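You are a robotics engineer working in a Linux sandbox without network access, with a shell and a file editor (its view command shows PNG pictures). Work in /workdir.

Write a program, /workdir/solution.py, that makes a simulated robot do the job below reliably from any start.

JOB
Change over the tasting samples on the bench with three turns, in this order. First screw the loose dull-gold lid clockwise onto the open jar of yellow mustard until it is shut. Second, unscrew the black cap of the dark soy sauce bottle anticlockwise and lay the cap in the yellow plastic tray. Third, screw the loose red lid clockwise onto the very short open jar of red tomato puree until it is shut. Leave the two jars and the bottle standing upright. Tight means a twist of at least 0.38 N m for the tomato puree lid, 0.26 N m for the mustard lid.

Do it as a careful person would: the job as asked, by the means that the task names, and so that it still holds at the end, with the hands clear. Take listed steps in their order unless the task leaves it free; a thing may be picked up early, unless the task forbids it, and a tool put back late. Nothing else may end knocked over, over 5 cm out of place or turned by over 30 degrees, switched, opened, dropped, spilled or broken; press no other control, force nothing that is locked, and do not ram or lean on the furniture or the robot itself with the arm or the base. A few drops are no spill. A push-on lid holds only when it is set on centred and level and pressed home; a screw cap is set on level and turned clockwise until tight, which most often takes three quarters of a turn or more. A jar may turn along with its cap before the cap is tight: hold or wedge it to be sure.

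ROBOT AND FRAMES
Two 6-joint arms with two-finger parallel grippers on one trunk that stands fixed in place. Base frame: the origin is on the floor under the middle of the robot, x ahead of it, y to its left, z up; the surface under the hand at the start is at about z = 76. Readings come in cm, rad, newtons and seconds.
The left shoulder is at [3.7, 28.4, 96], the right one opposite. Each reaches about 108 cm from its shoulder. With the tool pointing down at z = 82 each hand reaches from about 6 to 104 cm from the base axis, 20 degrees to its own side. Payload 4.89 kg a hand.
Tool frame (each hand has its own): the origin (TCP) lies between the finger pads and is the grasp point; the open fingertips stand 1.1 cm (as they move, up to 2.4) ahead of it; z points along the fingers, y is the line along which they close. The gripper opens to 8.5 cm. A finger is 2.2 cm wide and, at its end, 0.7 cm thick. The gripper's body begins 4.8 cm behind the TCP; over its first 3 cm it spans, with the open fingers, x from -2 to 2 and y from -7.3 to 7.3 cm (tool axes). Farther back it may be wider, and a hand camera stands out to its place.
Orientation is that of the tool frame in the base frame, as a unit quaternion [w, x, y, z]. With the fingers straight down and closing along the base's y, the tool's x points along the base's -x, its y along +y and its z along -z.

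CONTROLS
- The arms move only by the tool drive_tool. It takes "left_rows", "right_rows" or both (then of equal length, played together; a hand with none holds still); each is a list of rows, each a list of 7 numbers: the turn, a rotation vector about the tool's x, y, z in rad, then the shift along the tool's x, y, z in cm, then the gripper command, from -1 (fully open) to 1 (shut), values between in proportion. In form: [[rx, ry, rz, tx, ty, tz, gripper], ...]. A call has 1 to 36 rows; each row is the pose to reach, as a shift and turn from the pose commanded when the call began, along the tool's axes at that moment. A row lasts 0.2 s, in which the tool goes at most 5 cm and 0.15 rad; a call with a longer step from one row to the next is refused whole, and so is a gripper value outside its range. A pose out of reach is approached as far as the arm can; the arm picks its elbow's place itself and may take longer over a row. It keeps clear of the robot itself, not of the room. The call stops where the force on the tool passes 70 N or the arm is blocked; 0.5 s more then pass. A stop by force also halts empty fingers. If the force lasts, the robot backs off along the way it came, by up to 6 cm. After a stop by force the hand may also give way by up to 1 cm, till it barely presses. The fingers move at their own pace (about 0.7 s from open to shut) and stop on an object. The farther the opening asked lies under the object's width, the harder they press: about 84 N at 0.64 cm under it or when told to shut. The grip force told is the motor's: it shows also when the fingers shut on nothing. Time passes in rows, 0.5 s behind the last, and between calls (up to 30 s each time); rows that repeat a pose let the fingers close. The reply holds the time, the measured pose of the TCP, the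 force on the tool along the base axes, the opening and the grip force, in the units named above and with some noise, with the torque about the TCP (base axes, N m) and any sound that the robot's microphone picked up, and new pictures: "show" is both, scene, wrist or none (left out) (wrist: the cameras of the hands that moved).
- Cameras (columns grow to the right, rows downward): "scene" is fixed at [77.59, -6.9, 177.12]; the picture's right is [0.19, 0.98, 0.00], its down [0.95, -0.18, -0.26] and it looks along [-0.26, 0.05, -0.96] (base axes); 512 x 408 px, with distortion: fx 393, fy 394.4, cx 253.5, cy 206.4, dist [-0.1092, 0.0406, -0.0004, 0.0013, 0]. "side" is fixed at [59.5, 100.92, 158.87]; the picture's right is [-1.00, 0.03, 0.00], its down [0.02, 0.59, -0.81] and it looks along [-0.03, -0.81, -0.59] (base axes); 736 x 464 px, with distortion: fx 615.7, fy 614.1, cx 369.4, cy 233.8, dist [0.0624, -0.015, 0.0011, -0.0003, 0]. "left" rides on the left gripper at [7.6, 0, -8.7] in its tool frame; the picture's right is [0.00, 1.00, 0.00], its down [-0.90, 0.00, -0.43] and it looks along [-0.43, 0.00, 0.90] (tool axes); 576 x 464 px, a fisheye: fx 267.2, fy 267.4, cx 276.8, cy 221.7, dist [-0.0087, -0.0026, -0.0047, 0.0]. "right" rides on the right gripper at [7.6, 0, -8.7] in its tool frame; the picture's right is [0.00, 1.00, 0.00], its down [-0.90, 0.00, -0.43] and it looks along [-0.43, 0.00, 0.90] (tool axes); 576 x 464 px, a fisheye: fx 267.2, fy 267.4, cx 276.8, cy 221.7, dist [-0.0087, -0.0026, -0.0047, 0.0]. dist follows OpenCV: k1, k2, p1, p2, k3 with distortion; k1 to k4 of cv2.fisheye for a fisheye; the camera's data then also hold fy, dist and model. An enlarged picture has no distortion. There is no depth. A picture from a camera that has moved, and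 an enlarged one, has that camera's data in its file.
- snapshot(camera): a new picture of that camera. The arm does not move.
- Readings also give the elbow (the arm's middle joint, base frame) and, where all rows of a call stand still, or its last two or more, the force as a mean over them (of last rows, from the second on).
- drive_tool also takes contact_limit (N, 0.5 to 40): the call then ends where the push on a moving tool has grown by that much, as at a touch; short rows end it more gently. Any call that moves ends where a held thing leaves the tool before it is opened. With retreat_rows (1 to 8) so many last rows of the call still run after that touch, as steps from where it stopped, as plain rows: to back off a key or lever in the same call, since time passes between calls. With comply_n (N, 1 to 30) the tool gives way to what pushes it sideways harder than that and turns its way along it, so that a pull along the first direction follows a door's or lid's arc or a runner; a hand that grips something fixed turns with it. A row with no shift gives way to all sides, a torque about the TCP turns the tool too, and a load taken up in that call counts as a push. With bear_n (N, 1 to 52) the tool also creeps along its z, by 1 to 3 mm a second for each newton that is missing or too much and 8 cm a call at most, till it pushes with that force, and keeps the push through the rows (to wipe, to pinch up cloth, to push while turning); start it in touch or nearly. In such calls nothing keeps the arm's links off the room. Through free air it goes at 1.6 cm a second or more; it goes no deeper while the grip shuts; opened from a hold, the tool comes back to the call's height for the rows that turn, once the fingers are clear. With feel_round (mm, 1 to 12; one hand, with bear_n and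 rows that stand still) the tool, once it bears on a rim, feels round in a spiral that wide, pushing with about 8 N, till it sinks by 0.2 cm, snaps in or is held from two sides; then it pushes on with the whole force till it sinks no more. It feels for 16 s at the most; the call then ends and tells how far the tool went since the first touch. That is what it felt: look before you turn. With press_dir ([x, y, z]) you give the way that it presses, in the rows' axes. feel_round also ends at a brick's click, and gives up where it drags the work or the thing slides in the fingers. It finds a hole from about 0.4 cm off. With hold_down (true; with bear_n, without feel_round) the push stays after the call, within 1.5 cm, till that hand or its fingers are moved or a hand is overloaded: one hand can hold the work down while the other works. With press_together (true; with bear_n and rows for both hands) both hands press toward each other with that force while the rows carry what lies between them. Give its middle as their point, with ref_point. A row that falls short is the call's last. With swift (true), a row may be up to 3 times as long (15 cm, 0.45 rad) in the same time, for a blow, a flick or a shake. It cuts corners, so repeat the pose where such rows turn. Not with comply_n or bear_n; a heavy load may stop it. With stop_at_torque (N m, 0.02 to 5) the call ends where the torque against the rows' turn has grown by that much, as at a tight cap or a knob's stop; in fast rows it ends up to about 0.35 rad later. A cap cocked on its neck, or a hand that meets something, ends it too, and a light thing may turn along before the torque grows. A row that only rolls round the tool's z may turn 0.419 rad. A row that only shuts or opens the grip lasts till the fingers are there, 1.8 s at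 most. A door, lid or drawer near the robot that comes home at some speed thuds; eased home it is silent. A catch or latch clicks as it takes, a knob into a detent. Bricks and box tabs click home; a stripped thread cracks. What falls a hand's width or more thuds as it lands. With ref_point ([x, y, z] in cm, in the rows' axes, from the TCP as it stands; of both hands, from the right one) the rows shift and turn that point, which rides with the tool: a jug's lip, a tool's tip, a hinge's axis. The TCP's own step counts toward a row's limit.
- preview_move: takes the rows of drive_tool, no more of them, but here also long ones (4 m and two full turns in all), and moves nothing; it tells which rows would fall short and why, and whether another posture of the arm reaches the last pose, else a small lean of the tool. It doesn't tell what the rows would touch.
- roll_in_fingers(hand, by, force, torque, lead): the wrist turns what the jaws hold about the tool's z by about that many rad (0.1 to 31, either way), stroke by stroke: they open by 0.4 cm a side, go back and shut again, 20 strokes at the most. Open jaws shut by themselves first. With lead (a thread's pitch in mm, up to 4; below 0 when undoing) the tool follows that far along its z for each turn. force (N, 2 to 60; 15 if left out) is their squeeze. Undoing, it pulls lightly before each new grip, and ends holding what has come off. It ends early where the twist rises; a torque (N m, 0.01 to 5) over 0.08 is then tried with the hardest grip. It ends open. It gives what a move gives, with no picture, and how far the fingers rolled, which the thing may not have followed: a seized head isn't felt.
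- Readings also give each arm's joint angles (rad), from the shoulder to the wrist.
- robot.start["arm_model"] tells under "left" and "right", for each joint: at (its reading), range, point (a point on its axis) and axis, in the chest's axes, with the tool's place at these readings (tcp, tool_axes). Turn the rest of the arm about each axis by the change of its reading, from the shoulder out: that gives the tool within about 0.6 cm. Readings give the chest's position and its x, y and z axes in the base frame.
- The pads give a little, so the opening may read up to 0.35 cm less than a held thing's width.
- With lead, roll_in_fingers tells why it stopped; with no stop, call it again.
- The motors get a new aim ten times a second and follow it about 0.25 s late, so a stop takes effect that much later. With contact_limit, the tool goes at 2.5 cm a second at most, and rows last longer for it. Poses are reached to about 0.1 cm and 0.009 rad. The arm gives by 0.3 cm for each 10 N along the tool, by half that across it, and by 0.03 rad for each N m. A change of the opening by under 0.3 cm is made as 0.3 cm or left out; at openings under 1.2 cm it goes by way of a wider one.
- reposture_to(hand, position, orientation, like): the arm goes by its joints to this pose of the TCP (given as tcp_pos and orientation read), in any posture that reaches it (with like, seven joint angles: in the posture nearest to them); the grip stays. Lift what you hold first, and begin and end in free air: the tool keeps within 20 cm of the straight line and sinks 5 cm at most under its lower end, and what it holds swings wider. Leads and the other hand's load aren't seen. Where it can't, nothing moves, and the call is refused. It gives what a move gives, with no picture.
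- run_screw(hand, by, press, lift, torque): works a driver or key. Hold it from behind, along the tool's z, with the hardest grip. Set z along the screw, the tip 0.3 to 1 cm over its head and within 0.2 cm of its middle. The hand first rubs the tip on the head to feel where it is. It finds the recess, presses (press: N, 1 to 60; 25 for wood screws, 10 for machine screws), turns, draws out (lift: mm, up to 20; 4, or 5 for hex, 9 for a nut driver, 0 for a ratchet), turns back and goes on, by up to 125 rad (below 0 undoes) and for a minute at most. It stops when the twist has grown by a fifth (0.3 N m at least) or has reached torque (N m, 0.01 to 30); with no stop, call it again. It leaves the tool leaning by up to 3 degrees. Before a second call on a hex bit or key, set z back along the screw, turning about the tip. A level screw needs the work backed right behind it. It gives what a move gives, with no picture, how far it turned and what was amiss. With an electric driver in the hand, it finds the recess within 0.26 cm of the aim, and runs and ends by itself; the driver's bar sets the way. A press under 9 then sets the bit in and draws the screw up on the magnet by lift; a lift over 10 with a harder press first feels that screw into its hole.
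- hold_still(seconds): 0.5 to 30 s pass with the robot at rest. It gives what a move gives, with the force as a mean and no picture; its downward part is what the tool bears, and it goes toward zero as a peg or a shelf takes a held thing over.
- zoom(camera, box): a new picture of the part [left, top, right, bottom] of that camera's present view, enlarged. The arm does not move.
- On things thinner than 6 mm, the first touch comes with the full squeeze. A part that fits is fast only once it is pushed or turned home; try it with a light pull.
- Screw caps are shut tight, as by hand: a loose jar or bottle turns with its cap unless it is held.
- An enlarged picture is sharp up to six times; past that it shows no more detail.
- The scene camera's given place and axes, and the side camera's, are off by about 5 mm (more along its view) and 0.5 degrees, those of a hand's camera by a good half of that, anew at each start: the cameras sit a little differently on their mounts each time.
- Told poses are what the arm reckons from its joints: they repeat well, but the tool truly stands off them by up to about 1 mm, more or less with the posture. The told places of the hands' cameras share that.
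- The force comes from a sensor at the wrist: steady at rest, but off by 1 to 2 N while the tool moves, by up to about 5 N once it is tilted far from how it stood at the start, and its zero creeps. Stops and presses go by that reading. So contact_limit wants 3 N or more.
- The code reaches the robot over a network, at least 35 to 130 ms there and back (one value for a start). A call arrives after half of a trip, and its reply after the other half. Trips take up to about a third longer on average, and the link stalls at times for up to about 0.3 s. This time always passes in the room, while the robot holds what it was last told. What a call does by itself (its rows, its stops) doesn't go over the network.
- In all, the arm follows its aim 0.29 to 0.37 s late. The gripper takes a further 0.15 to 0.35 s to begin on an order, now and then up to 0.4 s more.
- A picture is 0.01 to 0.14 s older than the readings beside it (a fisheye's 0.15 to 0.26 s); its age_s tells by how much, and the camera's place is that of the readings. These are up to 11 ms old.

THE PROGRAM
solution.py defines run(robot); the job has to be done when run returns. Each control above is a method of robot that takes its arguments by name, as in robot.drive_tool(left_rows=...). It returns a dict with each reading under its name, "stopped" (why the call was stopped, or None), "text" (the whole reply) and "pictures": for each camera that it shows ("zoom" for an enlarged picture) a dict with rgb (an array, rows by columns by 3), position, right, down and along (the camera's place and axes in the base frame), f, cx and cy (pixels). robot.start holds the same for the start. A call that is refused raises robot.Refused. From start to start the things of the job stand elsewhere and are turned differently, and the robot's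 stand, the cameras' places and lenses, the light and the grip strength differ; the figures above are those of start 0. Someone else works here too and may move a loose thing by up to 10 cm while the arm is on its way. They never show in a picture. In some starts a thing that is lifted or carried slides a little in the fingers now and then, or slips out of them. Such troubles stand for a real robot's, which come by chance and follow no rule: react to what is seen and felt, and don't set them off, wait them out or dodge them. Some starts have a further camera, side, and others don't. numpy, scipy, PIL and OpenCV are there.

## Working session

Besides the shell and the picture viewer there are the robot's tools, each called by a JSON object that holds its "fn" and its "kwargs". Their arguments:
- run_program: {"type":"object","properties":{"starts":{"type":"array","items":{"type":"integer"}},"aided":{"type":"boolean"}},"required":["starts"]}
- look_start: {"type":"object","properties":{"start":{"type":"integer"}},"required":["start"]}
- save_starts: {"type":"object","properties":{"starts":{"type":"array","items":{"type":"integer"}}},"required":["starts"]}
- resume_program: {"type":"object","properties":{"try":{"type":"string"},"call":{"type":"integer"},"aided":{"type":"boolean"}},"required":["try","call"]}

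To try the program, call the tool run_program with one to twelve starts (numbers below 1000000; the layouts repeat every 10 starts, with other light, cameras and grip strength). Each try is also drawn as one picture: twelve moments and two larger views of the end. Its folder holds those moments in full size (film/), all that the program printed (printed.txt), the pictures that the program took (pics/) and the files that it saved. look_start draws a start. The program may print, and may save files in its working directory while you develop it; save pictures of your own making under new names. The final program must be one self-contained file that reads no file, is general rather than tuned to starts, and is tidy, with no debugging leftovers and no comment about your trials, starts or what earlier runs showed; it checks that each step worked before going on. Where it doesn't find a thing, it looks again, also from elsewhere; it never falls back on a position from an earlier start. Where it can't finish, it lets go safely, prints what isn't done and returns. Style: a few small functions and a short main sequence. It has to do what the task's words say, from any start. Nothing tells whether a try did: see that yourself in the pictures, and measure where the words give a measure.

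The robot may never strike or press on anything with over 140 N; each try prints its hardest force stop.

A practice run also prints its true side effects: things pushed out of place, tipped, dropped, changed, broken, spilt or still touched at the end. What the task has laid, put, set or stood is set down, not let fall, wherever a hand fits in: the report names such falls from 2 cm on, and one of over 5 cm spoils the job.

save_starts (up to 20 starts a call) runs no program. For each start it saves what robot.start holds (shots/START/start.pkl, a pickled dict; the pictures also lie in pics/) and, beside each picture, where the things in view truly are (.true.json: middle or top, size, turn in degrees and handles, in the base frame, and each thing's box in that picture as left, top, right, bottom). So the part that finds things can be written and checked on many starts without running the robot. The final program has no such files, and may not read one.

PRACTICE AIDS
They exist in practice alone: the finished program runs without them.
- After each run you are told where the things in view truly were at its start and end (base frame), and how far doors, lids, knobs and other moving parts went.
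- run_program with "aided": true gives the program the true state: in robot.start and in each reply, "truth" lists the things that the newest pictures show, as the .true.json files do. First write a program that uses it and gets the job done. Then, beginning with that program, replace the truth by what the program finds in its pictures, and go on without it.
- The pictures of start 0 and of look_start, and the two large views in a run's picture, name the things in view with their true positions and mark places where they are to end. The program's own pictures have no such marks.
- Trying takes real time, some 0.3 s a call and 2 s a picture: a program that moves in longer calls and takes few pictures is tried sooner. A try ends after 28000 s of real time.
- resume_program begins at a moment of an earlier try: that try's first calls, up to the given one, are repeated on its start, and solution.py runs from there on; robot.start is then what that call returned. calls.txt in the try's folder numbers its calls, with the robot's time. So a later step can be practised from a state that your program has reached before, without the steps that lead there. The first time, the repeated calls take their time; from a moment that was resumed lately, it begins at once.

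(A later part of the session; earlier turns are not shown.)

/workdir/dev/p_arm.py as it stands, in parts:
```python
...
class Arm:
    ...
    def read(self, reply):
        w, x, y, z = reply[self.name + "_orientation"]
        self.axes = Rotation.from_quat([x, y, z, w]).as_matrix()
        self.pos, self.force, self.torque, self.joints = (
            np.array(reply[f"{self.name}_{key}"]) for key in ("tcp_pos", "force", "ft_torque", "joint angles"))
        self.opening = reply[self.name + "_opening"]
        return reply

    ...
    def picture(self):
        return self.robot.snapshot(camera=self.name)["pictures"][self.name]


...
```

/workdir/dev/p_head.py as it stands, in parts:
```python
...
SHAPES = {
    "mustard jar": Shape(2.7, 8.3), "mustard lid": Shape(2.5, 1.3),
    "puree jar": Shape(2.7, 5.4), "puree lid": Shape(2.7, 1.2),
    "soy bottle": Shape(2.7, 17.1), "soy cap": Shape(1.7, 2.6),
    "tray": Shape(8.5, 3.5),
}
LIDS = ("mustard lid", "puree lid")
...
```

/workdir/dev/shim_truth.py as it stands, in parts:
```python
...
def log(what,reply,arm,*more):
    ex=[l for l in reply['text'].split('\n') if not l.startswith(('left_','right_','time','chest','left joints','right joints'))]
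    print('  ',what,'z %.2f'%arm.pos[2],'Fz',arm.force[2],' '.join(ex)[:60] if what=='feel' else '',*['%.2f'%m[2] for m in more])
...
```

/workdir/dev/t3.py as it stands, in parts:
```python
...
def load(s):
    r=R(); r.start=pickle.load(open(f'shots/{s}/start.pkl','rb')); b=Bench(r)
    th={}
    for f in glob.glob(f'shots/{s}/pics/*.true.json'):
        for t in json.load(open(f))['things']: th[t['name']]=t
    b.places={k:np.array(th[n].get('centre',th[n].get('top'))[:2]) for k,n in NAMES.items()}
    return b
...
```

{"fn": "run_program", "kwargs": {"starts": [30,39,40,49,33,36,31,37], "aided": true}}

```text
start 30: the program ran to its end; ended at 73 s after 42 calls; force stops 0; side effects: none; picture: runs/017_start30/film.png
truly, at the start (base frame, cm): mustard jar middle [66.8, -0.7, 80.1], turned -38.0 degrees; soy sauce bottle middle [49.0, -5.1, 84.4], turned 89.0 degrees; tester tray top [81.4, 20.0, 76.4], turned -123.0 degrees; tomato puree jar middle [64.5, -13.2, 78.7], turned -15.0 degrees; soy sauce cap middle [49.0, -5.1, 91.8], turned 89.0 degrees; tomato puree lid middle [55.0, -29.0, 76.6], turned -90.0 degrees; mustard lid middle [55.0, 25.0, 76.6], turned -90.0 degrees; tasting dish middle [77.0, -20.0, 77.5], turned -90.0 degrees; tasting dish middle [77.0, -30.0, 77.5], turned -90.0 degrees
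truly, at the end (base frame, cm): mustard jar middle [66.8, -0.7, 80.1], turned -38.0 degrees; soy sauce bottle middle [49.0, -5.1, 84.4], turned 89.0 degrees; tester tray top [81.4, 20.0, 76.4], turned -123.0 degrees; tomato puree jar middle [64.5, -13.2, 78.7], turned -15.0 degrees; tomato puree lid middle [55.0, -29.0, 76.6], turned -90.0 degrees
truly, parts that move: power switch slides from 0 (shut) to 10 (open) mm: 10 at the start, 10 to 10 on the way, 10 at the end; print key slides from 0 (shut) to 3 (open) mm: -0 at the start, -0 to -0 on the way, -0 at the end; clear key slides from 0 (shut) to 3 (open) mm: -0 at the start, -0 to -0 on the way, -0 at the end; relish carton front flap turns from 0 (shut) to 150 (open) degrees: -0 at the start, -0 to -0 on the way, -0 at the end; check scale tare button slides from 0 (shut) to 2 (open) mm: -0 at the start, -0 to -0 on the way, -0 at the end; relish carton left flap turns from 0 (shut) to 150 (open) degrees: -0 at the start, -0 to -0 on the way, -0 at the end

start 39: the program ran to its end; ended at 70 s after 41 calls; force stops 0; side effects: none; picture: runs/017_start39/film.png
truly, at the start (base frame, cm): mustard jar middle [76.6, 4.2, 80.1], turned -133.0 degrees; soy sauce bottle middle [71.9, 14.7, 84.4], turned -171.0 degrees; tester tray top [83.5, 32.9, 76.4], turned 45.0 degrees; tomato puree jar middle [60.9, -45.3, 78.7], turned -110.0 degrees; soy sauce cap middle [71.9, 14.7, 91.8], turned -171.0 degrees; mustard lid middle [60.0, 20.0, 76.6], turned -90.0 degrees; tomato puree lid middle [60.0, -34.0, 76.6], turned -90.0 degrees; mint dip lid middle [83.7, 49.2, 85.8], turned -58.0 degrees; tray for opened packs middle [83.5, 32.9, 77.7], turned 45.0 degrees
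truly, at the end (base frame, cm): mustard jar middle [76.6, 4.2, 80.1], turned -133.0 degrees; soy sauce bottle middle [71.9, 14.7, 84.4], turned -171.0 degrees; tester tray top [83.5, 32.9, 76.4], turned 45.0 degrees; tomato puree jar middle [60.9, -45.3, 78.7], turned -110.0 degrees; tomato puree lid middle [60.0, -34.0, 76.6], turned -90.0 degrees
truly, parts that move: power switch slides from 0 (shut) to 10 (open) mm: 10 at the start, 10 to 10 on the way, 10 at the end; print key slides from 0 (shut) to 3 (open) mm: -0 at the start, -0 to -0 on the way, -0 at the end; clear key slides from 0 (shut) to 3 (open) mm: -0 at the start, -0 to -0 on the way, -0 at the end; label printer hood turns from 0 (shut) to 100 (open) degrees: -0 at the start, -0 to -0 on the way, -0 at the end; relish carton front flap turns from 0 (shut) to 150 (open) degrees: -0 at the start, -0 to -0 on the way, -0 at the end; relish carton right flap turns from 0 (shut) to 150 (open) degrees: -0 at the start, -0 to -0 on the way, -0 at the end; relish carton left flap turns from 0 (shut) to 150 (open) degrees: -0 at the start, -0 to -0 on the way, -0 at the end

start 40: the program ran to its end; ended at 75 s after 42 calls; force stops 0; side effects: none; picture: runs/017_start40/film.png
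truly, at the start (base frame, cm): mustard jar middle [66.8, -0.7, 80.1], turned -38.0 degrees; soy sauce bottle middle [49.0, -5.1, 84.4], turned 89.0 degrees; tester tray top [81.4, 20.0, 76.4], turned -123.0 degrees; tomato puree jar middle [64.5, -13.2, 78.7], turned -15.0 degrees; soy sauce cap middle [49.0, -5.1, 91.8], turned 89.0 degrees; mustard lid middle [55.0, 25.0, 76.6], turned -90.0 degrees; tray for opened packs middle [81.4, 20.0, 77.7], turned -123.0 degrees; tomato puree lid middle [55.0, -29.0, 76.6], turned -90.0 degrees; stock card middle [77.0, -1.0, 76.0], turned -87.0 degrees; tasting dish middle [77.0, -20.0, 77.5], turned -90.0 degrees; tasting dish middle [77.0, -30.0, 77.5], turned -90.0 degrees
truly, at the end (base frame, cm): mustard jar middle [66.8, -0.7, 80.1], turned -38.0 degrees; soy sauce bottle middle [49.0, -5.1, 84.4], turned 89.0 degrees; tester tray top [81.4, 20.0, 76.4], turned -123.0 degrees; tomato puree jar middle [64.5, -13.2, 78.7], turned -15.0 degrees; tomato puree lid middle [55.0, -29.0, 76.6], turned -90.0 degrees
truly, parts that move: power switch slides from 0 (shut) to 10 (open) mm: 10 at the start, 10 to 10 on the way, 10 at the end; print key slides from 0 (shut) to 3 (open) mm: -0 at the start, -0 to -0 on the way, -0 at the end; clear key slides from 0 (shut) to 3 (open) mm: -0 at the start, -0 to -0 on the way, -0 at the end; relish carton front flap turns from 0 (shut) to 150 (open) degrees: -0 at the start, -0 to -0 on the way, -0 at the end; check scale tare button slides from 0 (shut) to 2 (open) mm: -0 at the start, -0 to -0 on the way, -0 at the end; relish carton left flap turns from 0 (shut) to 150 (open) degrees: -0 at the start, -0 to -0 on the way, -0 at the end

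start 49: the program ran to its end; ended at 73 s after 41 calls; force stops 0; side effects: none; picture: runs/017_start49/film.png
truly, at the start (base frame, cm): mustard jar middle [76.6, 4.2, 80.1], turned -133.0 degrees; soy sauce bottle middle [71.9, 14.7, 84.4], turned -171.0 degrees; tester tray top [83.5, 32.9, 76.4], turned 45.0 degrees; tomato puree jar middle [60.9, -45.3, 78.7], turned -110.0 degrees; soy sauce cap middle [71.9, 14.7, 91.8], turned -171.0 degrees; tomato puree lid middle [60.0, -34.0, 76.6], turned -90.0 degrees; tasting dish middle [82.0, -25.0, 77.5], turned -90.0 degrees; mustard lid middle [60.0, 20.0, 76.6], turned -90.0 degrees; tasting dish middle [82.0, -35.0, 77.5], turned -90.0 degrees; stock card middle [82.0, -6.0, 76.0], turned -87.0 degrees; sponge middle [82.0, -47.0, 77.6]
truly, at the end (base frame, cm): mustard jar middle [76.6, 4.2, 80.1], turned -133.0 degrees; soy sauce bottle middle [71.9, 14.7, 84.4], turned -171.0 degrees; tester tray top [83.5, 32.9, 76.4], turned 45.0 degrees; tomato puree jar middle [60.9, -45.3, 78.7], turned -110.0 degrees; tomato puree lid middle [60.0, -34.0, 76.6], turned -90.0 degrees
truly, parts that move: power switch slides from 0 (shut) to 10 (open) mm: 10 at the start, 10 to 10 on the way, 10 at the end; print key slides from 0 (shut) to 3 (open) mm: -0 at the start, -0 to -0 on the way, -0 at the end; clear key slides from 0 (shut) to 3 (open) mm: -0 at the start, -0 to -0 on the way, -0 at the end; label printer hood turns from 0 (shut) to 100 (open) degrees: -0 at the start, -0 to -0 on the way, -0 at the end; relish carton front flap turns from 0 (shut) to 150 (open) degrees: -0 at the start, -0 to -0 on the way, -0 at the end; relish carton right flap turns from 0 (shut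) to 150 (open) degrees: -0 at the start, -0 to -0 on the way, -0 at the end; relish carton left flap turns from 0 (shut) to 150 (open) degrees: -0 at the start, -0 to -0 on the way, -0 at the end

start 33: the program ran to its end; ended at 70 s after 40 calls; force stops 0; side effects: none; picture: runs/017_start33/film.png
truly, at the start (base frame, cm): mustard jar middle [64.8, 38.7, 80.1], turned 114.0 degrees; soy sauce bottle middle [55.0, 1.4, 84.4], turned 125.0 degrees; tester tray top [89.0, 22.8, 76.4], turned -177.0 degrees; tomato puree jar middle [55.6, -19.9, 78.7], turned -29.0 degrees; soy sauce cap middle [55.0, 1.4, 91.8], turned 125.0 degrees; mustard lid middle [60.0, 25.0, 76.6], turned -90.0 degrees; tomato puree lid middle [60.0, -29.0, 76.6], turned -90.0 degrees
truly, at the end (base frame, cm): mustard jar middle [64.8, 38.7, 80.1], turned 114.0 degrees; soy sauce bottle middle [55.0, 1.4, 84.4], turned 125.0 degrees; tester tray top [89.0, 22.8, 76.4], turned -177.0 degrees; tomato puree jar middle [55.6, -19.9, 78.7], turned -29.0 degrees
truly, parts that move: power switch slides from 0 (shut) to 10 (open) mm: 10 at the start, 10 to 10 on the way, 10 at the end; print key slides from 0 (shut) to 3 (open) mm: -0 at the start, -0 to -0 on the way, -0 at the end; clear key slides from 0 (shut) to 3 (open) mm: -0 at the start, -0 to -0 on the way, -0 at the end; top drawer slides from 0 (shut) to 645 (open) mm: 0 at the start, 0 to 0 on the way, 0 at the end; relish carton front flap turns from 0 (shut) to 150 (open) degrees: -0 at the start, -0 to -0 on the way, -0 at the end; relish carton left flap turns from 0 (shut) to 150 (open) degrees: -0 at the start, -0 to -0 on the way, -0 at the end

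start 36: the program ran to its end; ended at 76 s after 41 calls; force stops 0; side effects: none; picture: runs/017_start36/film.png
truly, at the start (base frame, cm): mustard jar middle [52.9, -2.8, 80.1], turned 132.0 degrees; soy sauce bottle middle [64.8, 2.9, 84.4], turned 71.0 degrees; tester tray top [72.4, 27.1, 76.4], turned 75.0 degrees; tomato puree jar middle [64.4, -35.4, 78.7], turned 91.0 degrees; soy sauce cap middle [64.8, 2.9, 91.8], turned 71.0 degrees; tomato puree lid middle [55.0, -29.0, 76.6], turned -90.0 degrees; mustard lid middle [55.0, 25.0, 76.6], turned -90.0 degrees; tasting dish middle [77.0, -30.0, 77.5], turned -90.0 degrees; tasting dish middle [77.0, -20.0, 77.5], turned -90.0 degrees; tray for opened packs middle [72.4, 27.1, 77.7], turned 75.0 degrees; sponge middle [77.0, -42.0, 77.6]
truly, at the end (base frame, cm): mustard jar middle [52.9, -2.8, 80.1], turned 132.0 degrees; soy sauce bottle middle [64.8, 2.9, 84.4], turned 71.0 degrees; tester tray top [72.4, 27.1, 76.4], turned 75.0 degrees; tomato puree jar middle [64.4, -35.4, 78.7], turned 91.0 degrees; tomato puree lid middle [55.0, -29.0, 76.6], turned -90.0 degrees
truly, parts that move: power switch slides from 0 (shut) to 10 (open) mm: 10 at the start, 10 to 10 on the way, 10 at the end; clear key slides from 0 (shut) to 3 (open) mm: -0 at the start, -0 to -0 on the way, -0 at the end; relish carton front flap turns from 0 (shut) to 150 (open) degrees: -0 at the start, -0 to -0 on the way, -0 at the end; print key slides from 0 (shut) to 3 (open) mm: -0 at the start, -0 to -0 on the way, -0 at the end; label printer hood turns from 0 (shut) to 100 (open) degrees: -0 at the start, -0 to -0 on the way, -0 at the end; relish carton left flap turns from 0 (shut)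 to 150 (open) degrees: -0 at the start, -0 to -0 on the way, -0 at the end; relish carton right flap turns from 0 (shut) to 150 (open) degrees: -0 at the start, -0 to -0 on the way, -0 at the end

start 31: the program ran to its end; ended at 74 s after 41 calls; force stops 0; side effects: none; picture: runs/017_start31/film.png
truly, at the start (base frame, cm): mustard jar middle [49.5, 10.1, 80.1], turned -136.0 degrees; soy sauce bottle middle [61.5, 14.0, 84.4], turned -64.0 degrees; tester tray top [75.9, 23.7, 76.4], turned 140.0 degrees; tomato puree jar middle [57.4, -15.0, 78.7], turned 15.0 degrees; soy sauce cap middle [61.5, 14.0, 91.8], turned -64.0 degrees; tomato puree lid middle [55.0, -29.0, 76.6], turned -90.0 degrees; mint dip lid middle [78.7, 54.2, 85.8], turned -58.0 degrees; red chilli sauce cap middle [88.5, 54.5, 95.2], turned -84.0 degrees; tasting dish middle [77.0, -20.0, 77.5], turned -90.0 degrees; mustard lid middle [55.0, 25.0, 76.6], turned -90.0 degrees; tasting dish middle [77.0, -30.0, 77.5], turned -90.0 degrees; mint dip jar middle [78.7, 54.2, 81.4], turned -58.0 degrees; tray for opened packs middle [75.9, 23.7, 77.7], turned 140.0 degrees; burger dip lid middle [78.5, 63.5, 85.8], turned -91.0 degrees; sponge middle [77.0, -42.0, 77.6]; red chilli sauce bottle middle [88.5, 54.5, 86.1], turned -84.0 degrees
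truly, at the end (base frame, cm): mustard jar middle [49.5, 10.1, 80.1], turned -136.0 degrees; soy sauce bottle middle [61.5, 14.0, 84.4], turned -64.0 degrees; tester tray top [75.9, 23.7, 76.4], turned 140.0 degrees; tomato puree jar middle [57.4, -15.0, 78.7], turned 15.0 degrees; tomato puree lid middle [55.0, -29.0, 76.6], turned -90.0 degrees
truly, parts that move: power switch slides from 0 (shut) to 10 (open) mm: 10 at the start, 10 to 10 on the way, 10 at the end; print key slides from 0 (shut) to 3 (open) mm: -0 at the start, -0 to -0 on the way, -0 at the end; clear key slides from 0 (shut) to 3 (open) mm: -0 at the start, -0 to -0 on the way, -0 at the end; relish carton front flap turns from 0 (shut) to 150 (open) degrees: -0 at the start, -0 to -0 on the way, -0 at the end; check scale tare button slides from 0 (shut) to 2 (open) mm: -0 at the start, -0 to -0 on the way, -0 at the end; relish carton left flap turns from 0 (shut) to 150 (open) degrees: -0 at the start, -0 to -0 on the way, -0 at the end

start 37: the program ran to its end; ended at 75 s after 40 calls; force stops 0; side effects: none; picture: runs/017_start37/film.png
truly, at the start (base frame, cm): mustard jar middle [88.1, 12.0, 80.1], turned 12.0 degrees; soy sauce bottle middle [57.9, 4.4, 84.4], turned -69.0 degrees; tester tray top [89.3, 28.8, 76.4], turned 54.0 degrees; tomato puree jar middle [59.1, -17.5, 78.7], turned -130.0 degrees; soy sauce cap middle [57.9, 4.4, 91.8], turned -69.0 degrees; mustard lid middle [65.0, 20.0, 76.6], turned -90.0 degrees; tomato puree lid middle [65.0, -34.0, 76.6], turned -90.0 degrees; tasting dish middle [87.0, -25.0, 77.5], turned -90.0 degrees; stock card middle [87.0, -6.0, 76.0], turned -87.0 degrees; tasting dish middle [87.0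, -35.0, 77.5], turned -90.0 degrees; mint dip lid middle [88.7, 49.2, 85.8], turned -58.0 degrees; tray for opened packs middle [89.3, 28.8, 77.7], turned 54.0 degrees
truly, at the end (base frame, cm): mustard jar middle [88.1, 12.0, 80.1], turned 12.0 degrees; soy sauce bottle middle [57.9, 4.4, 84.4], turned -69.0 degrees; tester tray top [89.3, 28.8, 76.4], turned 54.0 degrees; tomato puree jar middle [59.1, -17.5, 78.7], turned -130.0 degrees
truly, parts that move: power switch slides from 0 (shut) to 10 (open) mm: 10 at the start, 10 to 10 on the way, 10 at the end; print key slides from 0 (shut) to 3 (open) mm: -0 at the start, -0 to -0 on the way, -0 at the end; clear key slides from 0 (shut) to 3 (open) mm: -0 at the start, -0 to -0 on the way, -0 at the end; label printer hood turns from 0 (shut) to 100 (open) degrees: -0 at the start, -0 to -0 on the way, -0 at the end; relish carton front flap turns from 0 (shut) to 150 (open) degrees: -0 at the start, -0 to -0 on the way, -0 at the end
```

```bash
cd /workdir && cat > dev/vlib.py <<'EOF'
import sys,glob,pickle,time
exec(open('dev/p_head.py').read())
def items(run,tags=None):
    D=pickle.load(open(f'runs/{run}/data.pkl','rb')); out=[]
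    for i,d in enumerate(D):
        if d['camera'] in('left','right') and (tags is None or d['tag'][0] in tags):
            d['pic']['rgb']=cv2.imdecode(d['pic']['rgb'],1); d['i']=i; d['run']=run; out.append(d)
    return out
RUNS=sorted(r.split('/')[1] for r in glob.glob('runs/01[467]*/data.pkl'))
EOF
cat > dev/v1.py <<'EOF'
exec(open('dev/vlib.py').read())
def pixels(p,pts):
    c=(pts-p['position'])@np.array([p['right'],p['down'],p['along']]).T
    r=np.hypot(c[...,0],c[...,1])+1e-9; t=np.arctan2(r,c[...,2])
    s=t*np.polyval([*p['dist'][::-1],1],t*t)/r
    return (p['cx']+p['f']*s*c[...,0]).astype('f4'),(p['cy']+p['fy']*s*c[...,1]).astype('f4')
rows={k:[] for k in SHAPES}
for run in RUNS:
    seen=set()
    for d in items(run,['pin']):
        k=d['tag'][1]
        if k in seen: continue
        seen.add(k)
        g=np.linspace(-4.5,4.5,120); X,Y=np.meshgrid(g,g); c=d['true'][k]
        pts=np.stack([X+c[0],Y+c[1],np.full_like(X,76+SHAPES[k].height)],-1)
        im=cv2.remap(d['pic']['rgb'],*pixels(d['pic'],pts),cv2.INTER_CUBIC); rows[k].append(im)
print(d['pic'].keys(), d['pic']['rgb'].shape)
ims=[np.hstack((rows[k]+[np.zeros((120,120,3),'u1')]*16)[:15]) for k in SHAPES if rows[k]]
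cv2.imwrite('tmp/m.png',np.vstack(ims)[...,::-1])
EOF
python3 dev/v1.py
```

```text
dict_keys(['position', 'right', 'down', 'along', 'f', 'cx', 'cy', 'fy', 'dist', 'model', 'age_s', 'rgb']) (464, 576, 3)
```

View /workdir/tmp/m.png

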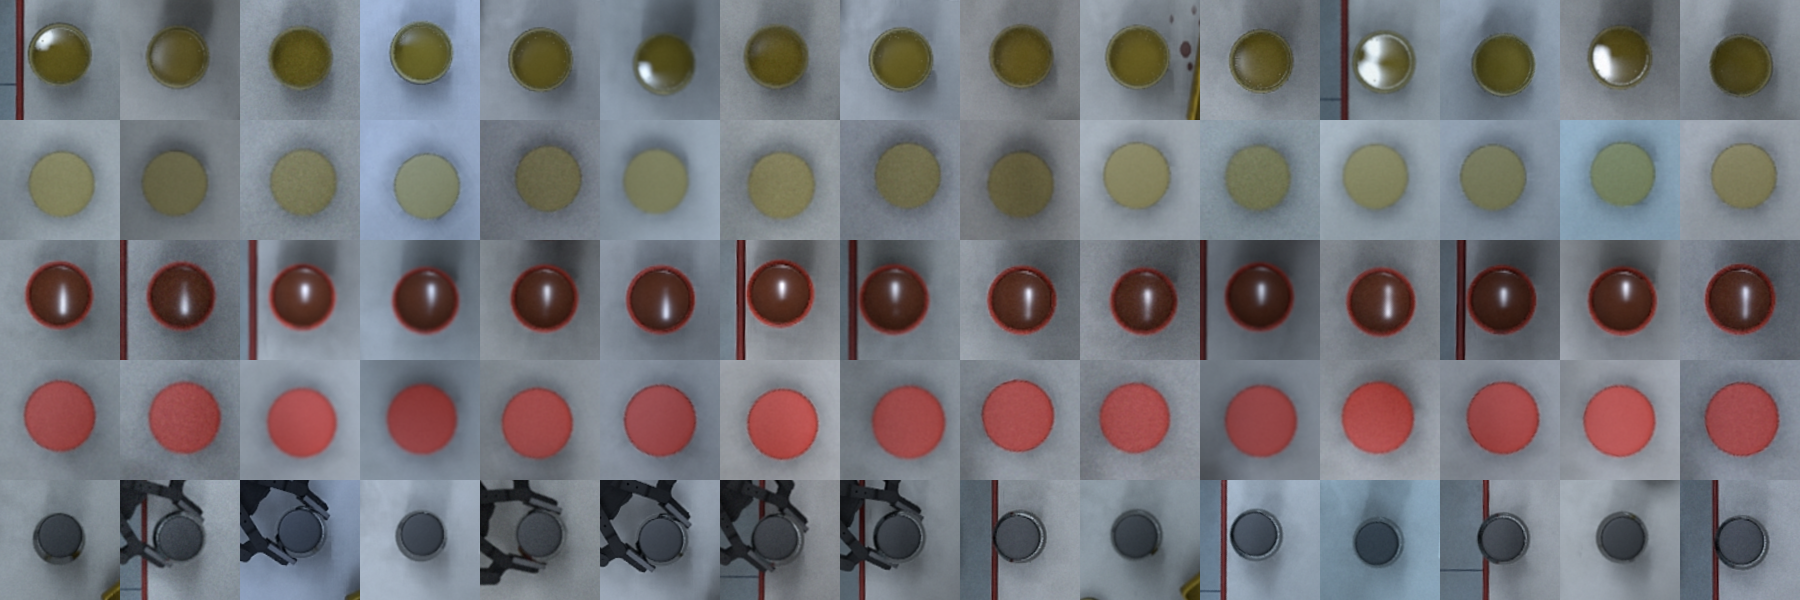

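```bash
cd /workdir && cat > dev/v2.py <<'EOF'
exec(open('dev/v1.py').read().split("rows={")[0])
def balance(rgb):
    rgb=cv2.GaussianBlur(rgb.astype('f4'),(0,0),0.8)
    px=rgb[::4,::4].reshape(-1,3); l=px.sum(1); lo,hi=np.percentile(l,[72,92])
    return rgb/np.median(px[(l>=lo)&(l<=hi)],axis=0)
ims=[]
for run,idx in (('017_start39',(0,1,2,3)),('016_start28',(0,1,2,3)),('016_start25',(-4,-3,-2,-1))):
    D=items(run,['survey'])
    ims.append(np.hstack([np.clip(balance(D[i]['pic']['rgb'])*200,0,255).astype('u1')[20:330,40:520] for i in idx]))
cv2.imwrite('tmp/m.png',np.vstack(ims)[...,::-1])
EOF
python3 dev/v2.py
```

```text
(no output)
```

View /workdir/tmp/m.png

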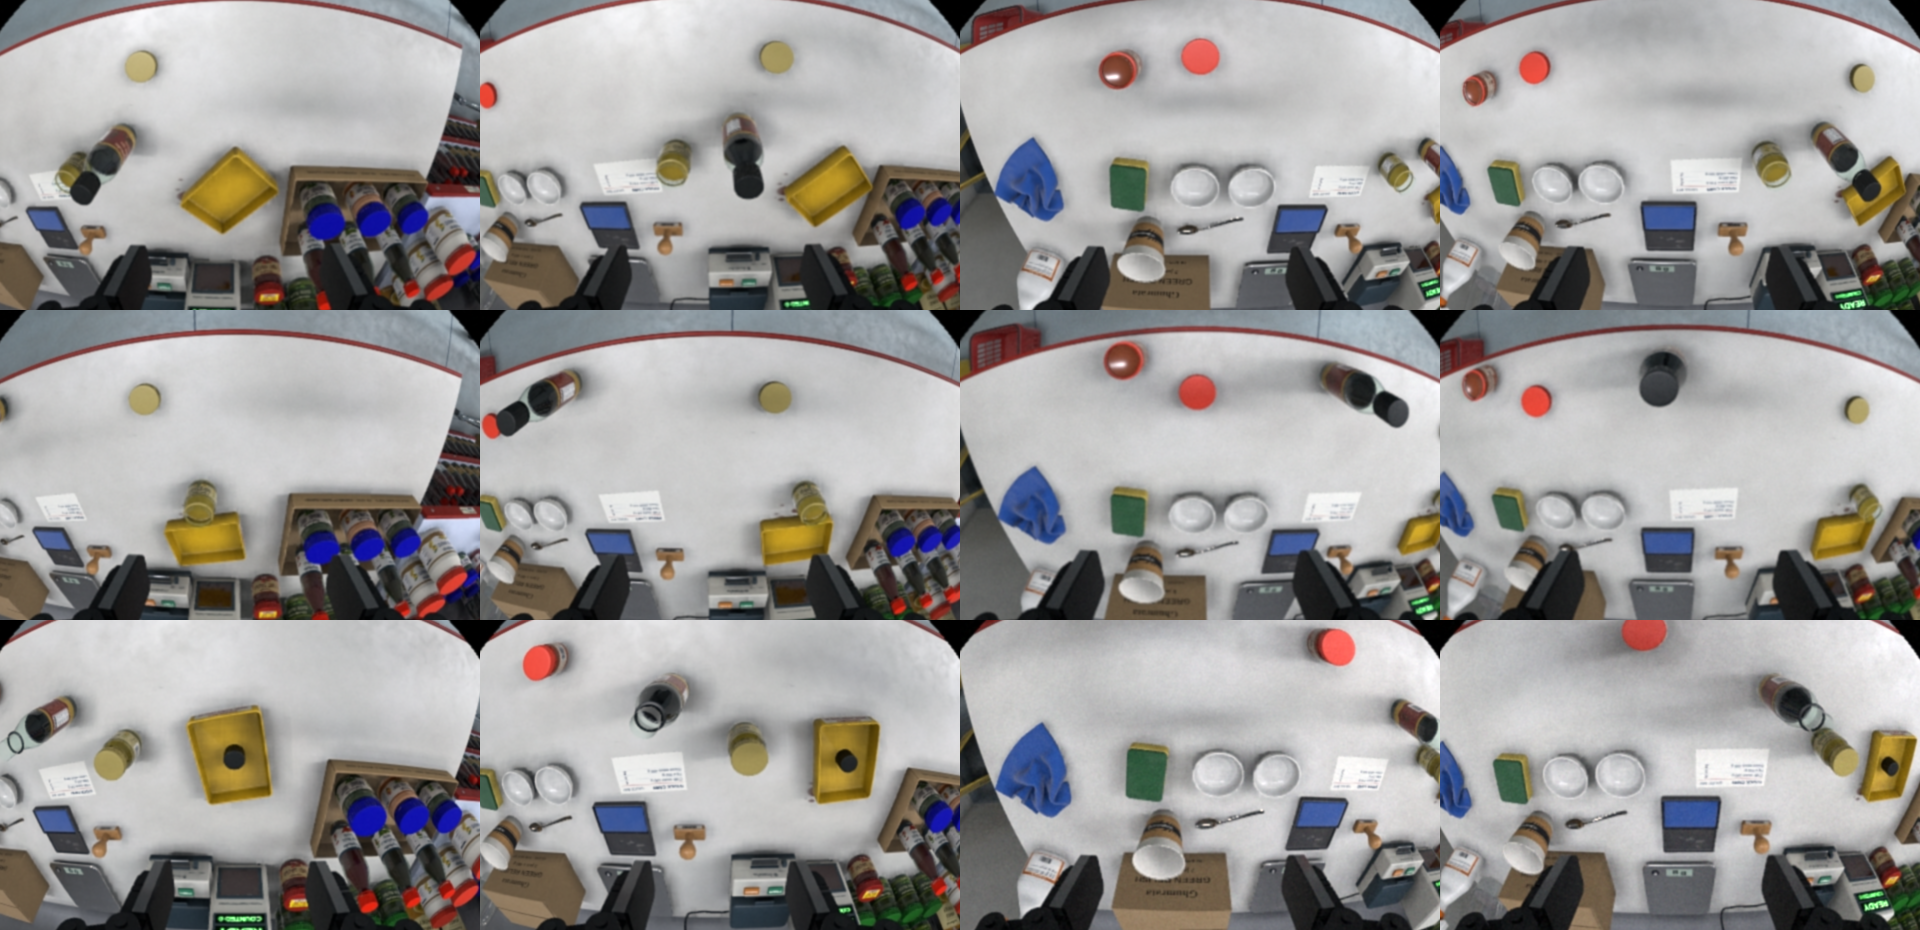

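```bash
cd /workdir && cat > dev/p_see.py <<'EOF'

# ---------------------------------------------------------------- seeing

# How a thing looks from any side: rings round its axis, as (height, inner radius, outer radius, colour).
LOOKS = {
    "tray": [(2.0, 0, 5.0, "deep yellow"), (2.0, 0, 9.0, "deep yellow"), (2.0, 10.0, 12.0, "not yellow")],
    "soy bottle": [(11.0, 0, 2.0, "dark"), (9.0, 0, 2.2, "dark"), (1.0, 0, 2.5, "not bench"),
                   (11.0, 3.2, 4.7, "not dark"), (0.0, 3.2, 6.0, "bench")],
    "mustard jar": [(7.0, 0, 2.4, "yellow"), (4.0, 0, 2.5, "yellow"), (1.0, 0, 2.5, "not bench"),
                    (7.0, 3.0, 4.5, "not yellow"), (0.0, 3.2, 4.7, "bench")],
    "puree jar": [(4.5, 0, 2.6, "red"), (1.0, 0, 2.5, "not bench"), (4.5, 3.0, 4.5, "not red"),
                  (0.0, 3.2, 4.7, "bench")],
    "mustard lid": [(1.0, 0, 2.4, "yellow"), (1.0, 0, 2.4, "not deep yellow"), (1.0, 3.0, 4.5, "not yellow")],
    "puree lid": [(1.0, 0, 2.6, "red"), (1.0, 0, 2.6, "not dark"), (1.0, 3.2, 4.7, "not red")],
    "soy cap": [(2.0, 0, 1.5, "dark"), (2.0, 0, 1.5, "not red"), (2.0, 2.5, 4.0, "not dark")],
}
CELL = 0.5
GRID = np.stack(np.meshgrid(np.arange(36, 108, CELL), np.arange(-66, 56, CELL), indexing="ij"), axis=-1)


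def ramp(value, low, high):
    return np.clip((value - low) / (high - low), 0, 1)


class View:
    """A picture from a hand camera, white-balanced on the bench and sorted into colours."""

    def __init__(self, picture):
        self.picture = picture
        rgb = cv2.GaussianBlur(picture["rgb"].astype(np.float32), (0, 0), 0.8)
        light = rgb.sum(axis=2)
        low, high = np.percentile(light, [72, 92])
        self.rgb = rgb / np.median(rgb[(light >= low) & (light <= high)], axis=0)
        hue, saturation, value = cv2.split(cv2.cvtColor(self.rgb, cv2.COLOR_RGB2HSV))
        hue = (hue + 180) % 360 - 180
        yellow = ramp(abs(hue - 53), 20, 12) * ramp(saturation, 0.12, 0.28)
        self.colours = {
            "yellow": yellow, "deep yellow": yellow * ramp(saturation, 0.55, 0.7),
            "red": ramp(abs(hue - 3), 26, 16) * ramp(saturation, 0.25, 0.45),
            "dark": ramp(value, 0.62, 0.42), "bench": ramp(saturation, 0.2, 0.1) * ramp(value, 0.4, 0.6),
        }

    def sample(self, image, points):
        """The image at the points, and whether they are in view and clear of the hand's own fingers."""
        p = self.picture
        x, y, z = np.moveaxis((points - p["position"]) @ np.transpose([p["right"], p["down"], p["along"]]), -1, 0)
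        angle = np.arctan2(np.hypot(x, y), z)
        scale = angle * np.polyval([*p["dist"][::-1], 1.0], angle ** 2) / np.maximum(np.hypot(x, y), 1e-6)
        x, y = x * scale, y * scale
        seen = (angle < 1.0) & (y > -0.8) & (y < np.where(abs(x) < 0.3, 0.55, 0.14))
        columns, rows = np.float32(p["cx"] + p["f"] * x), np.float32(p["cy"] + p["fy"] * y)
        return cv2.remap(image, columns, rows, cv2.INTER_LINEAR), seen


def on_level(points, z):
    return np.concatenate([points, np.full_like(points[..., :1], z)], axis=-1)


def ring_mean(layer, inner, outer):
    steps = CELL * np.arange(-int(outer / CELL), int(outer / CELL) + 1)
    radius = np.hypot(*np.meshgrid(steps, steps))
    ring = np.float32((radius >= inner) & (radius <= outer))
    return cv2.filter2D(np.float32(layer), -1, ring / ring.sum())


def likeness(bench, views, thing):
    """For each cell of the grid, from 0 to 1, how well the views agree that the thing stands there."""
    score = 1.0
    for height, inner, outer, colour in LOOKS[thing]:
        total = count = 0.0
        for view in views:
            share, seen = view.sample(view.colours[colour.removeprefix("not ")], on_level(GRID, bench.z + height))
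            total = total + seen * (1 - share if colour.startswith("not ") else share)
            count = count + seen
        score = score * ring_mean(total, inner, outer) / np.maximum(ring_mean(count, inner, outer), min(len(views), 2) * 0.8)
    return score
EOF
cat > dev/v3.py <<'EOF'
exec(open('dev/vlib.py').read()); exec(open('dev/p_see.py').read())
class Bn: z=76.0
b=Bn()
res={k:[] for k in LOOKS}
for run in RUNS:
    D=items(run,['survey'])
    for j in range(0,len(D),4):
        views=[View(d['pic']) for d in D[j:j+4]]; T=D[j+3]['true']; taken=np.zeros(GRID.shape[:2],bool)
        for k in LOOKS:
            S=likeness(b,views,k)*~taken
            there=not((k in LIDS or k=='soy cap') and T[k][2]>79)
            dist=np.linalg.norm(GRID-T[k][:2],axis=2)
            far=(dist>(8 if k=='tray' else 4)) if there else np.ones_like(taken)
            i=np.unravel_index(np.argmax(S*~far),S.shape); f=np.unravel_index(np.argmax(S*far),S.shape)
            res[k].append((S[i] if there else np.nan,dist[i] if there else np.nan,S[f],run[-7:],j//4,GRID[f].tolist()))
            if there and k!='tray': taken|=dist<SHAPES[k].radius+1.5
for k,r in res.items():
    a=np.array([x[:3] for x in r]); print(k,'n',len(r),'true min/med %.2f %.2f'%(np.nanmin(a[:,0]),np.nanmedian(a[:,0])),r[np.nanargmin(a[:,0])][3:5],'err med/max %.2f %.2f'%(np.nanmedian(a[:,1]),np.nanmax(a[:,1])),r[np.nanargmax(a[:,1])][3:5],'false max %.2f'%a[:,2].max(),r[np.argmax(a[:,2])][3:], 'worst ratio %.2f'%np.nanmax(a[:,2]/a[:,0]))
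EOF
time python3 dev/v3.py
```

```text
tray n 38 true min/med 0.46 0.64 ('start25', 3) err med/max 0.72 1.30 ('start22', 1) false max 0.19 ('start28', 0, [100.0, 34.0]) worst ratio 0.36
soy bottle n 38 true min/med 0.09 0.33 ('start30', 0) err med/max 0.50 1.08 ('start40', 0) false max 0.18 ('start25', 2, [74.5, 50.5]) worst ratio 1.63
mustard jar n 38 true min/med 0.20 0.37 ('start21', 0) err med/max 0.47 1.08 ('start28', 0) false max 0.21 ('start31', 0, [54.5, 25.0]) worst ratio 1.03
puree jar n 38 true min/med 0.36 0.48 ('start27', 0) err med/max 0.41 1.06 ('start25', 0) false max 0.59 ('start40', 0, [55.0, -29.0]) worst ratio 1.30
mustard lid n 38 true min/med 0.87 0.95 ('start25', 0) err med/max 0.50 1.00 ('start24', 0) false max 0.57 ('start28', 2, [84.0, -45.0]) worst ratio 0.57
puree lid n 38 true min/med 0.83 0.93 ('start22', 0) err med/max 0.50 0.71 ('start23', 1) false max 0.50 ('start28', 3, [59.5, -48.0]) worst ratio 0.44
soy cap n 38 true min/med 0.79 0.86 ('start28', 2) err med/max 0.50 1.43 ('start28', 2) false max 0.78 ('start22', 3, [93.0, -31.5]) worst ratio 0.97
real	0m13.341s
user	0m13.305s
sys	0m0.180s
```

```bash
cd /workdir && cat > dev/v4.py <<'EOF'
exec(open('dev/vlib.py').read()); exec(open('dev/p_see.py').read())
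class Bn: z=76.0
b=Bn()
def cues(run,j,k,place=None):
    D=items(run,['survey'])[4*j:4*j+4]; views=[View(d['pic']) for d in D]; place=D[3]['true'][k][:2] if place is None else place
    i=np.unravel_index(np.argmin(np.linalg.norm(GRID-place,axis=2)),GRID.shape[:2]); L=LOOKS[k]; out=[]
    for c in L:
        LOOKS[k]=[c]; out.append('%.2f[%s]'%(likeness(b,views,k)[i],' '.join('%.1f'%likeness(b,[v],k)[i] for v in views)))
    LOOKS[k]=L; print(run,k,place,*out)
if __name__=='__main__':
  cues('017_start30',0,'soy bottle'); cues('016_start25',2,'soy bottle',(74.5,50.5)); cues('017_start39',0,'soy bottle'); cues('016_start28',0,'soy bottle')
  cues('014_start21',0,'mustard jar');cues('016_start28',0,'mustard jar');cues('016_start27',0,'mustard jar')
  cues('016_start22',3,'soy cap',(93,-31.5)); cues('016_start22',3,'soy cap')
EOF
python3 dev/v4.py; python3 - <<'EOF'
exec(open('/workdir/dev/vlib.py').read()); exec(open('dev/p_see.py').read())
D=items('017_start30',['survey'])+items('014_start21',['survey'])[:4]
ims=[np.clip(View(d['pic']).rgb*200,0,255).astype('u1')[0:290,40:520] for d in D]
cv2.imwrite('tmp/m.png',np.vstack([np.hstack(ims[:4]),np.hstack(ims[4:])])[...,::-1])
EOF
```

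```text
017_start30 soy bottle [49.  -5.1] 0.39[0.0 0.8 0.0 0.0] 0.44[0.0 0.8 0.0 0.1] 0.83[0.0 0.8 0.7 0.2] 0.45[0.0 0.5 0.0 0.4] 0.91[0.1 0.6 0.6 0.5]
016_start25 soy bottle (74.5, 50.5) 0.93[1.0 0.9 0.0 0.0] 0.96[1.0 0.9 0.0 0.0] 0.75[0.6 0.7 0.0 1.0] 0.41[0.4 0.4 0.0 0.0] 0.65[0.7 0.7 -0.0 0.5]
017_start39 soy bottle [71.9 14.7] 0.82[0.9 0.9 0.9 0.6] 0.99[1.0 1.0 1.0 1.0] 0.81[0.9 0.7 0.9 0.7] 0.66[0.6 0.7 0.5 0.7] 0.82[0.8 0.8 0.8 0.9]
016_start28 soy bottle [ 60.8 -12.8] 0.83[0.0 0.8 0.7 1.0] 0.94[0.0 1.0 0.8 1.0] 0.80[0.8 0.6 0.8 1.0] 0.76[0.0 0.7 0.7 0.9] 0.81[0.8 0.8 0.8 0.8]
014_start21 mustard jar [49.5 10.1] 0.53[0.6 0.1 0.0 0.4] 0.73[1.0 0.2 0.0 0.6] 0.80[1.0 0.2 0.0 0.7] 0.71[0.4 0.5 0.0 0.5] 0.80[0.7 0.6 0.0 0.6]
016_start28 mustard jar [83.  27.9] 0.87[1.0 1.0 0.7 0.8] 0.91[1.0 1.0 0.8 0.9] 0.87[1.0 1.0 0.7 0.8] 0.34[0.3 0.3 0.4 0.4] 0.77[0.7 0.8 0.8 0.8]
016_start27 mustard jar [88.1 12. ] 0.56[0.6 0.6 0.6 0.5] 0.96[0.9 1.0 1.0 0.9] 0.83[0.7 0.8 1.0 0.9] 0.65[0.8 0.8 0.4 0.7] 0.76[0.8 0.7 0.8 0.8]
016_start22 soy cap (93, -31.5) 0.80[0.8 0.9 0.7 0.9] 1.00[1.0 1.0 1.0 1.0] 0.98[0.9 1.0 1.0 1.0]
016_start22 soy cap [84.8 28.3] 0.96[0.9 1.0 1.0 1.0] 1.00[1.0 1.0 1.0 1.0] 0.86[0.9 0.9 0.8 0.8]
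```

View /workdir/tmp/m.png

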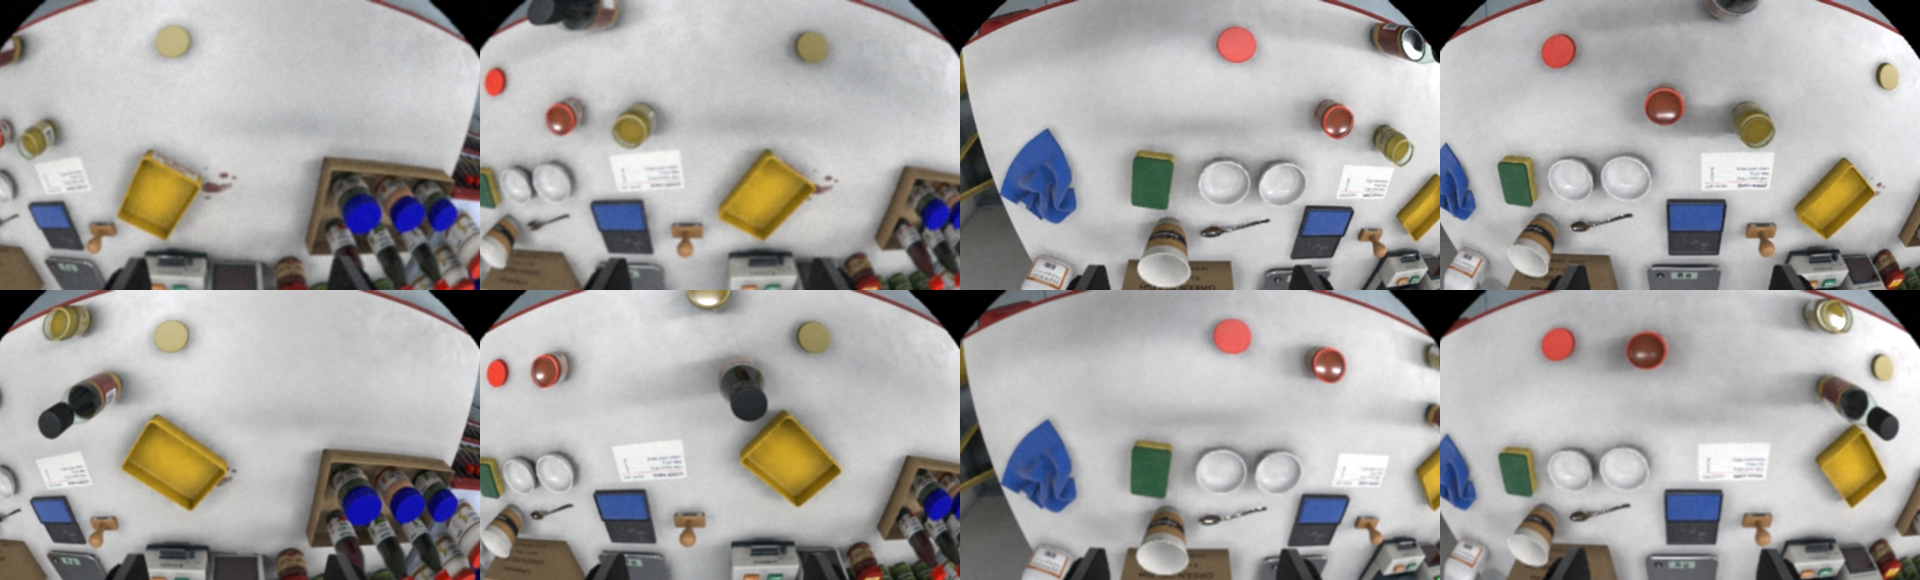

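```bash
cd /workdir && cat >> dev/p_see.py <<'EOF'


def best_cell(score):
    cell = np.unravel_index(np.argmax(score), score.shape)
    return score[cell], GRID[cell]


def round_centre(bench, view, thing, guess):
    """The centre of the circles that a thing shows from straight above, and how clear they are."""
    radius, height = SHAPES["soy cap"].radius if thing == "soy bottle" else SHAPES[thing].radius, SHAPES[thing].height
    angles, radii = np.meshgrid(np.linspace(0, 2 * np.pi, 72, endpoint=False), radius * np.linspace(0.75, 1.25, 21))
    rings = np.stack([radii * np.cos(angles), radii * np.sin(angles)], axis=-1)
    image = np.log(view.rgb + 0.05)
    image -= 0.7 * image.mean(axis=2, keepdims=True)

    def blur(centre):
        steps = np.diff(view.sample(image, on_level(centre + rings, bench.z + height))[0], axis=0)
        return -np.sum(np.clip(steps, -0.06, 0.06).mean(axis=1) ** 2)

    centre = guess
    for step, count in ((0.15, 10), (0.03, 6)):
        centre = min((centre + step * np.array(offset) for offset in product(range(-count, count + 1), repeat=2)), key=blur)
    return centre, np.sqrt(-blur(centre))
EOF
cat > dev/v5.py <<'EOF'
exec(open('dev/vlib.py').read()); exec(open('dev/p_see.py').read())
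class Bn: z=76.0
b=Bn()
res={}; pairs={}
for run in RUNS:
    prev=None
    for d in items(run,['pin','again']):
        k=d['tag'][1]; T=d['true'][k][:2]; v=View(d['pic'])
        if k=='soy cap': continue
        dist=np.linalg.norm(GRID-T,axis=2); S=likeness(b,[v],k)*(dist<12); s,p=best_cell(S)
        kind=d['tag'][0]+('' if d['tag'][0]=='pin' else ('hi' if prev!=(k,'again') else 'lo'))
        prev=(k,d['tag'][0]) if kind!='againlo' else None
        res.setdefault((kind,k),[]).append((s,np.linalg.norm(p-T),(S*(dist>3.5)).max()/s,run[-7:]+':%d'%d['i']))
        if kind=='pin':
            c,q=round_centre(b,v,k,d['tag'][2]); ax=d['arms'][d['camera']][1]
            pairs.setdefault((run,d['camera']),[]).append((k,(ax.T@np.r_[c-T,0])[:2],q,c-T))
for key,r in sorted(res.items()):
    a=np.array([x[:3] for x in r]); print(key,len(r),'score min/med %.2f %.2f'%(a[:,0].min(),np.median(a[:,0])),r[a[:,0].argmin()][3],'err med/max %.2f %.2f'%(np.median(a[:,1]),a[:,1].max()),r[a[:,1].argmax()][3],'far ratio %.2f'%a[:,2].max())
dev={}
for key,r in pairs.items():
    m=np.median([x[1] for x in r],axis=0)
    for k,e,q,w in r: dev.setdefault(k,[]).append((np.linalg.norm(e-m),q,key[0][-7:]))
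    if key[0]>'017_start36': print(key,m.round(2),' '.join(f'{k[:1]}{k[-3]}{np.round(e-m,2)}' for k,e,q,w in r))
for k,r in dev.items():
    a=np.array([x[:2] for x in r]); print(k,'dev med/90/max',np.percentile(a[:,0],[50,90,100]).round(2),r[a[:,0].argmax()][2],'q min/med',np.percentile(a[:,1],[0,50]).round(3))
EOF
time python3 dev/v5.py
```

```text
('againhi', 'mustard jar') 10 score min/med 0.37 0.47 start21:9 err med/max 0.45 0.72 start25:10 far ratio 0.35
('againhi', 'puree jar') 8 score min/med 0.43 0.50 start27:27 err med/max 0.40 0.71 start24:33 far ratio 0.70
('againhi', 'soy bottle') 8 score min/med 0.46 0.49 start21:19 err med/max 4.97 5.46 start23:18 far ratio 1.00
('againlo', 'mustard jar') 10 score min/med 0.16 0.28 start21:10 err med/max 0.80 1.77 start25:12 far ratio 0.52
('againlo', 'puree jar') 8 score min/med 0.31 0.37 start28:29 err med/max 0.77 1.02 start22:28 far ratio 0.42
('againlo', 'soy bottle') 8 score min/med 0.15 0.26 start23:19 err med/max 2.00 4.24 start23:19 far ratio 1.00
('pin', 'mustard jar') 41 score min/med 0.14 0.91 start31:6 err med/max 0.36 1.08 start25:7 far ratio 0.47
('pin', 'mustard lid') 26 score min/med 0.96 0.99 start36:5 err med/max 0.50 0.71 start22:7 far ratio 0.58
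('pin', 'puree jar') 29 score min/med 0.56 0.70 start27:24 err med/max 0.40 11.15 start28:25 far ratio 1.00
('pin', 'puree lid') 24 score min/med 0.91 0.98 start24:31 err med/max 0.00 0.50 start21:31 far ratio 0.79
('pin', 'soy bottle') 27 score min/med 0.12 0.52 start40:8 err med/max 0.54 11.92 start30:8 far ratio 1.00
('017_start37', 'left') [ 0.05 -0.3 ] ml[-0.35  0.01] ml[0.04 0.03] mj[ 0.18 -0.1 ] mj[-0.1 -0.1] st[-0.01  0.2 ] st[ 0.01 -0.01]
('017_start37', 'right') [ 0.05 -0.05] pj[-0.21  0.  ] pj[ 0.06 -0.03] pl[0.22 0.07] pl[-0.06 -0.  ]
('017_start39', 'left') [-0.24 -0.26] ml[ 0.02 -0.18] ml[-0.13 -0.03] mj[0.11 0.05] mj[-0.02 -0.03] st[0.1  0.06] st[-0.12  0.03]
('017_start39', 'right') [-0.15  0.04] pj[-0.04 -0.  ] pj[0.04 0.04] pl[ 0.14 -0.14] pl[-0.04  0.  ]
('017_start40', 'left') [ 0.14 -0.49] ml[ 0.03 -0.04] ml[-0.03  0.04]
('017_start40', 'right') [ 0.07 -0.06] mj[0.05 0.11] mj[-0.02 -0.09] st[-0.09 -0.04] st[0.1 0.1] pj[-0.11 -0.02] pj[ 0.02 -0.07] pl[0.08 0.08] pl[-0.07  0.02]
('017_start49', 'left') [-0.25 -0.21] ml[-0.04 -0.11] ml[-0.    0.06] mj[0.09 0.09] mj[ 0.03 -0.06] st[ 0.   -0.08] st[-0.03  0.07]
('017_start49', 'right') [-0.19 -0.16] pj[-0.05 -0.  ] pj[0.   0.08] pl[-0.   -0.03] pl[0.05 0.  ]
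mustard jar dev med/90/max [0.08 0.16 0.45] start26 q min/med [0.114 0.161]
mustard lid dev med/90/max [0.11 0.17 0.35] start37 q min/med [0.103 0.111]
soy bottle dev med/90/max [0.08 0.21 1.97] start25 q min/med [0.08  0.126]
puree jar dev med/90/max [0.08 0.17 0.25] start28 q min/med [0.247 0.262]
puree lid dev med/90/max [0.06 0.17 0.23] start37 q min/med [0.222 0.226]
real	0m21.712s
user	0m21.719s
sys	0m0.248s
```

```bash
cd /workdir && python3 - <<'EOF'
exec(open('/workdir/dev/vlib.py').read()); exec(open('dev/p_see.py').read())
D=items('014_start23',['again'])+[d for d in items('016_start25',['again','pin']) if d['tag'][1]=='soy bottle']+[d for d in items('017_start31',['pin']) if d['i']==6]
ims=[np.clip(View(d['pic']).rgb*200,0,255).astype('u1')[0:400,90:470] for d in D]
cv2.imwrite('tmp/m.png',np.vstack([np.hstack(ims[:5]),np.hstack(ims[5:])])[...,::-1])
EOF
```

```text
(no output)
```

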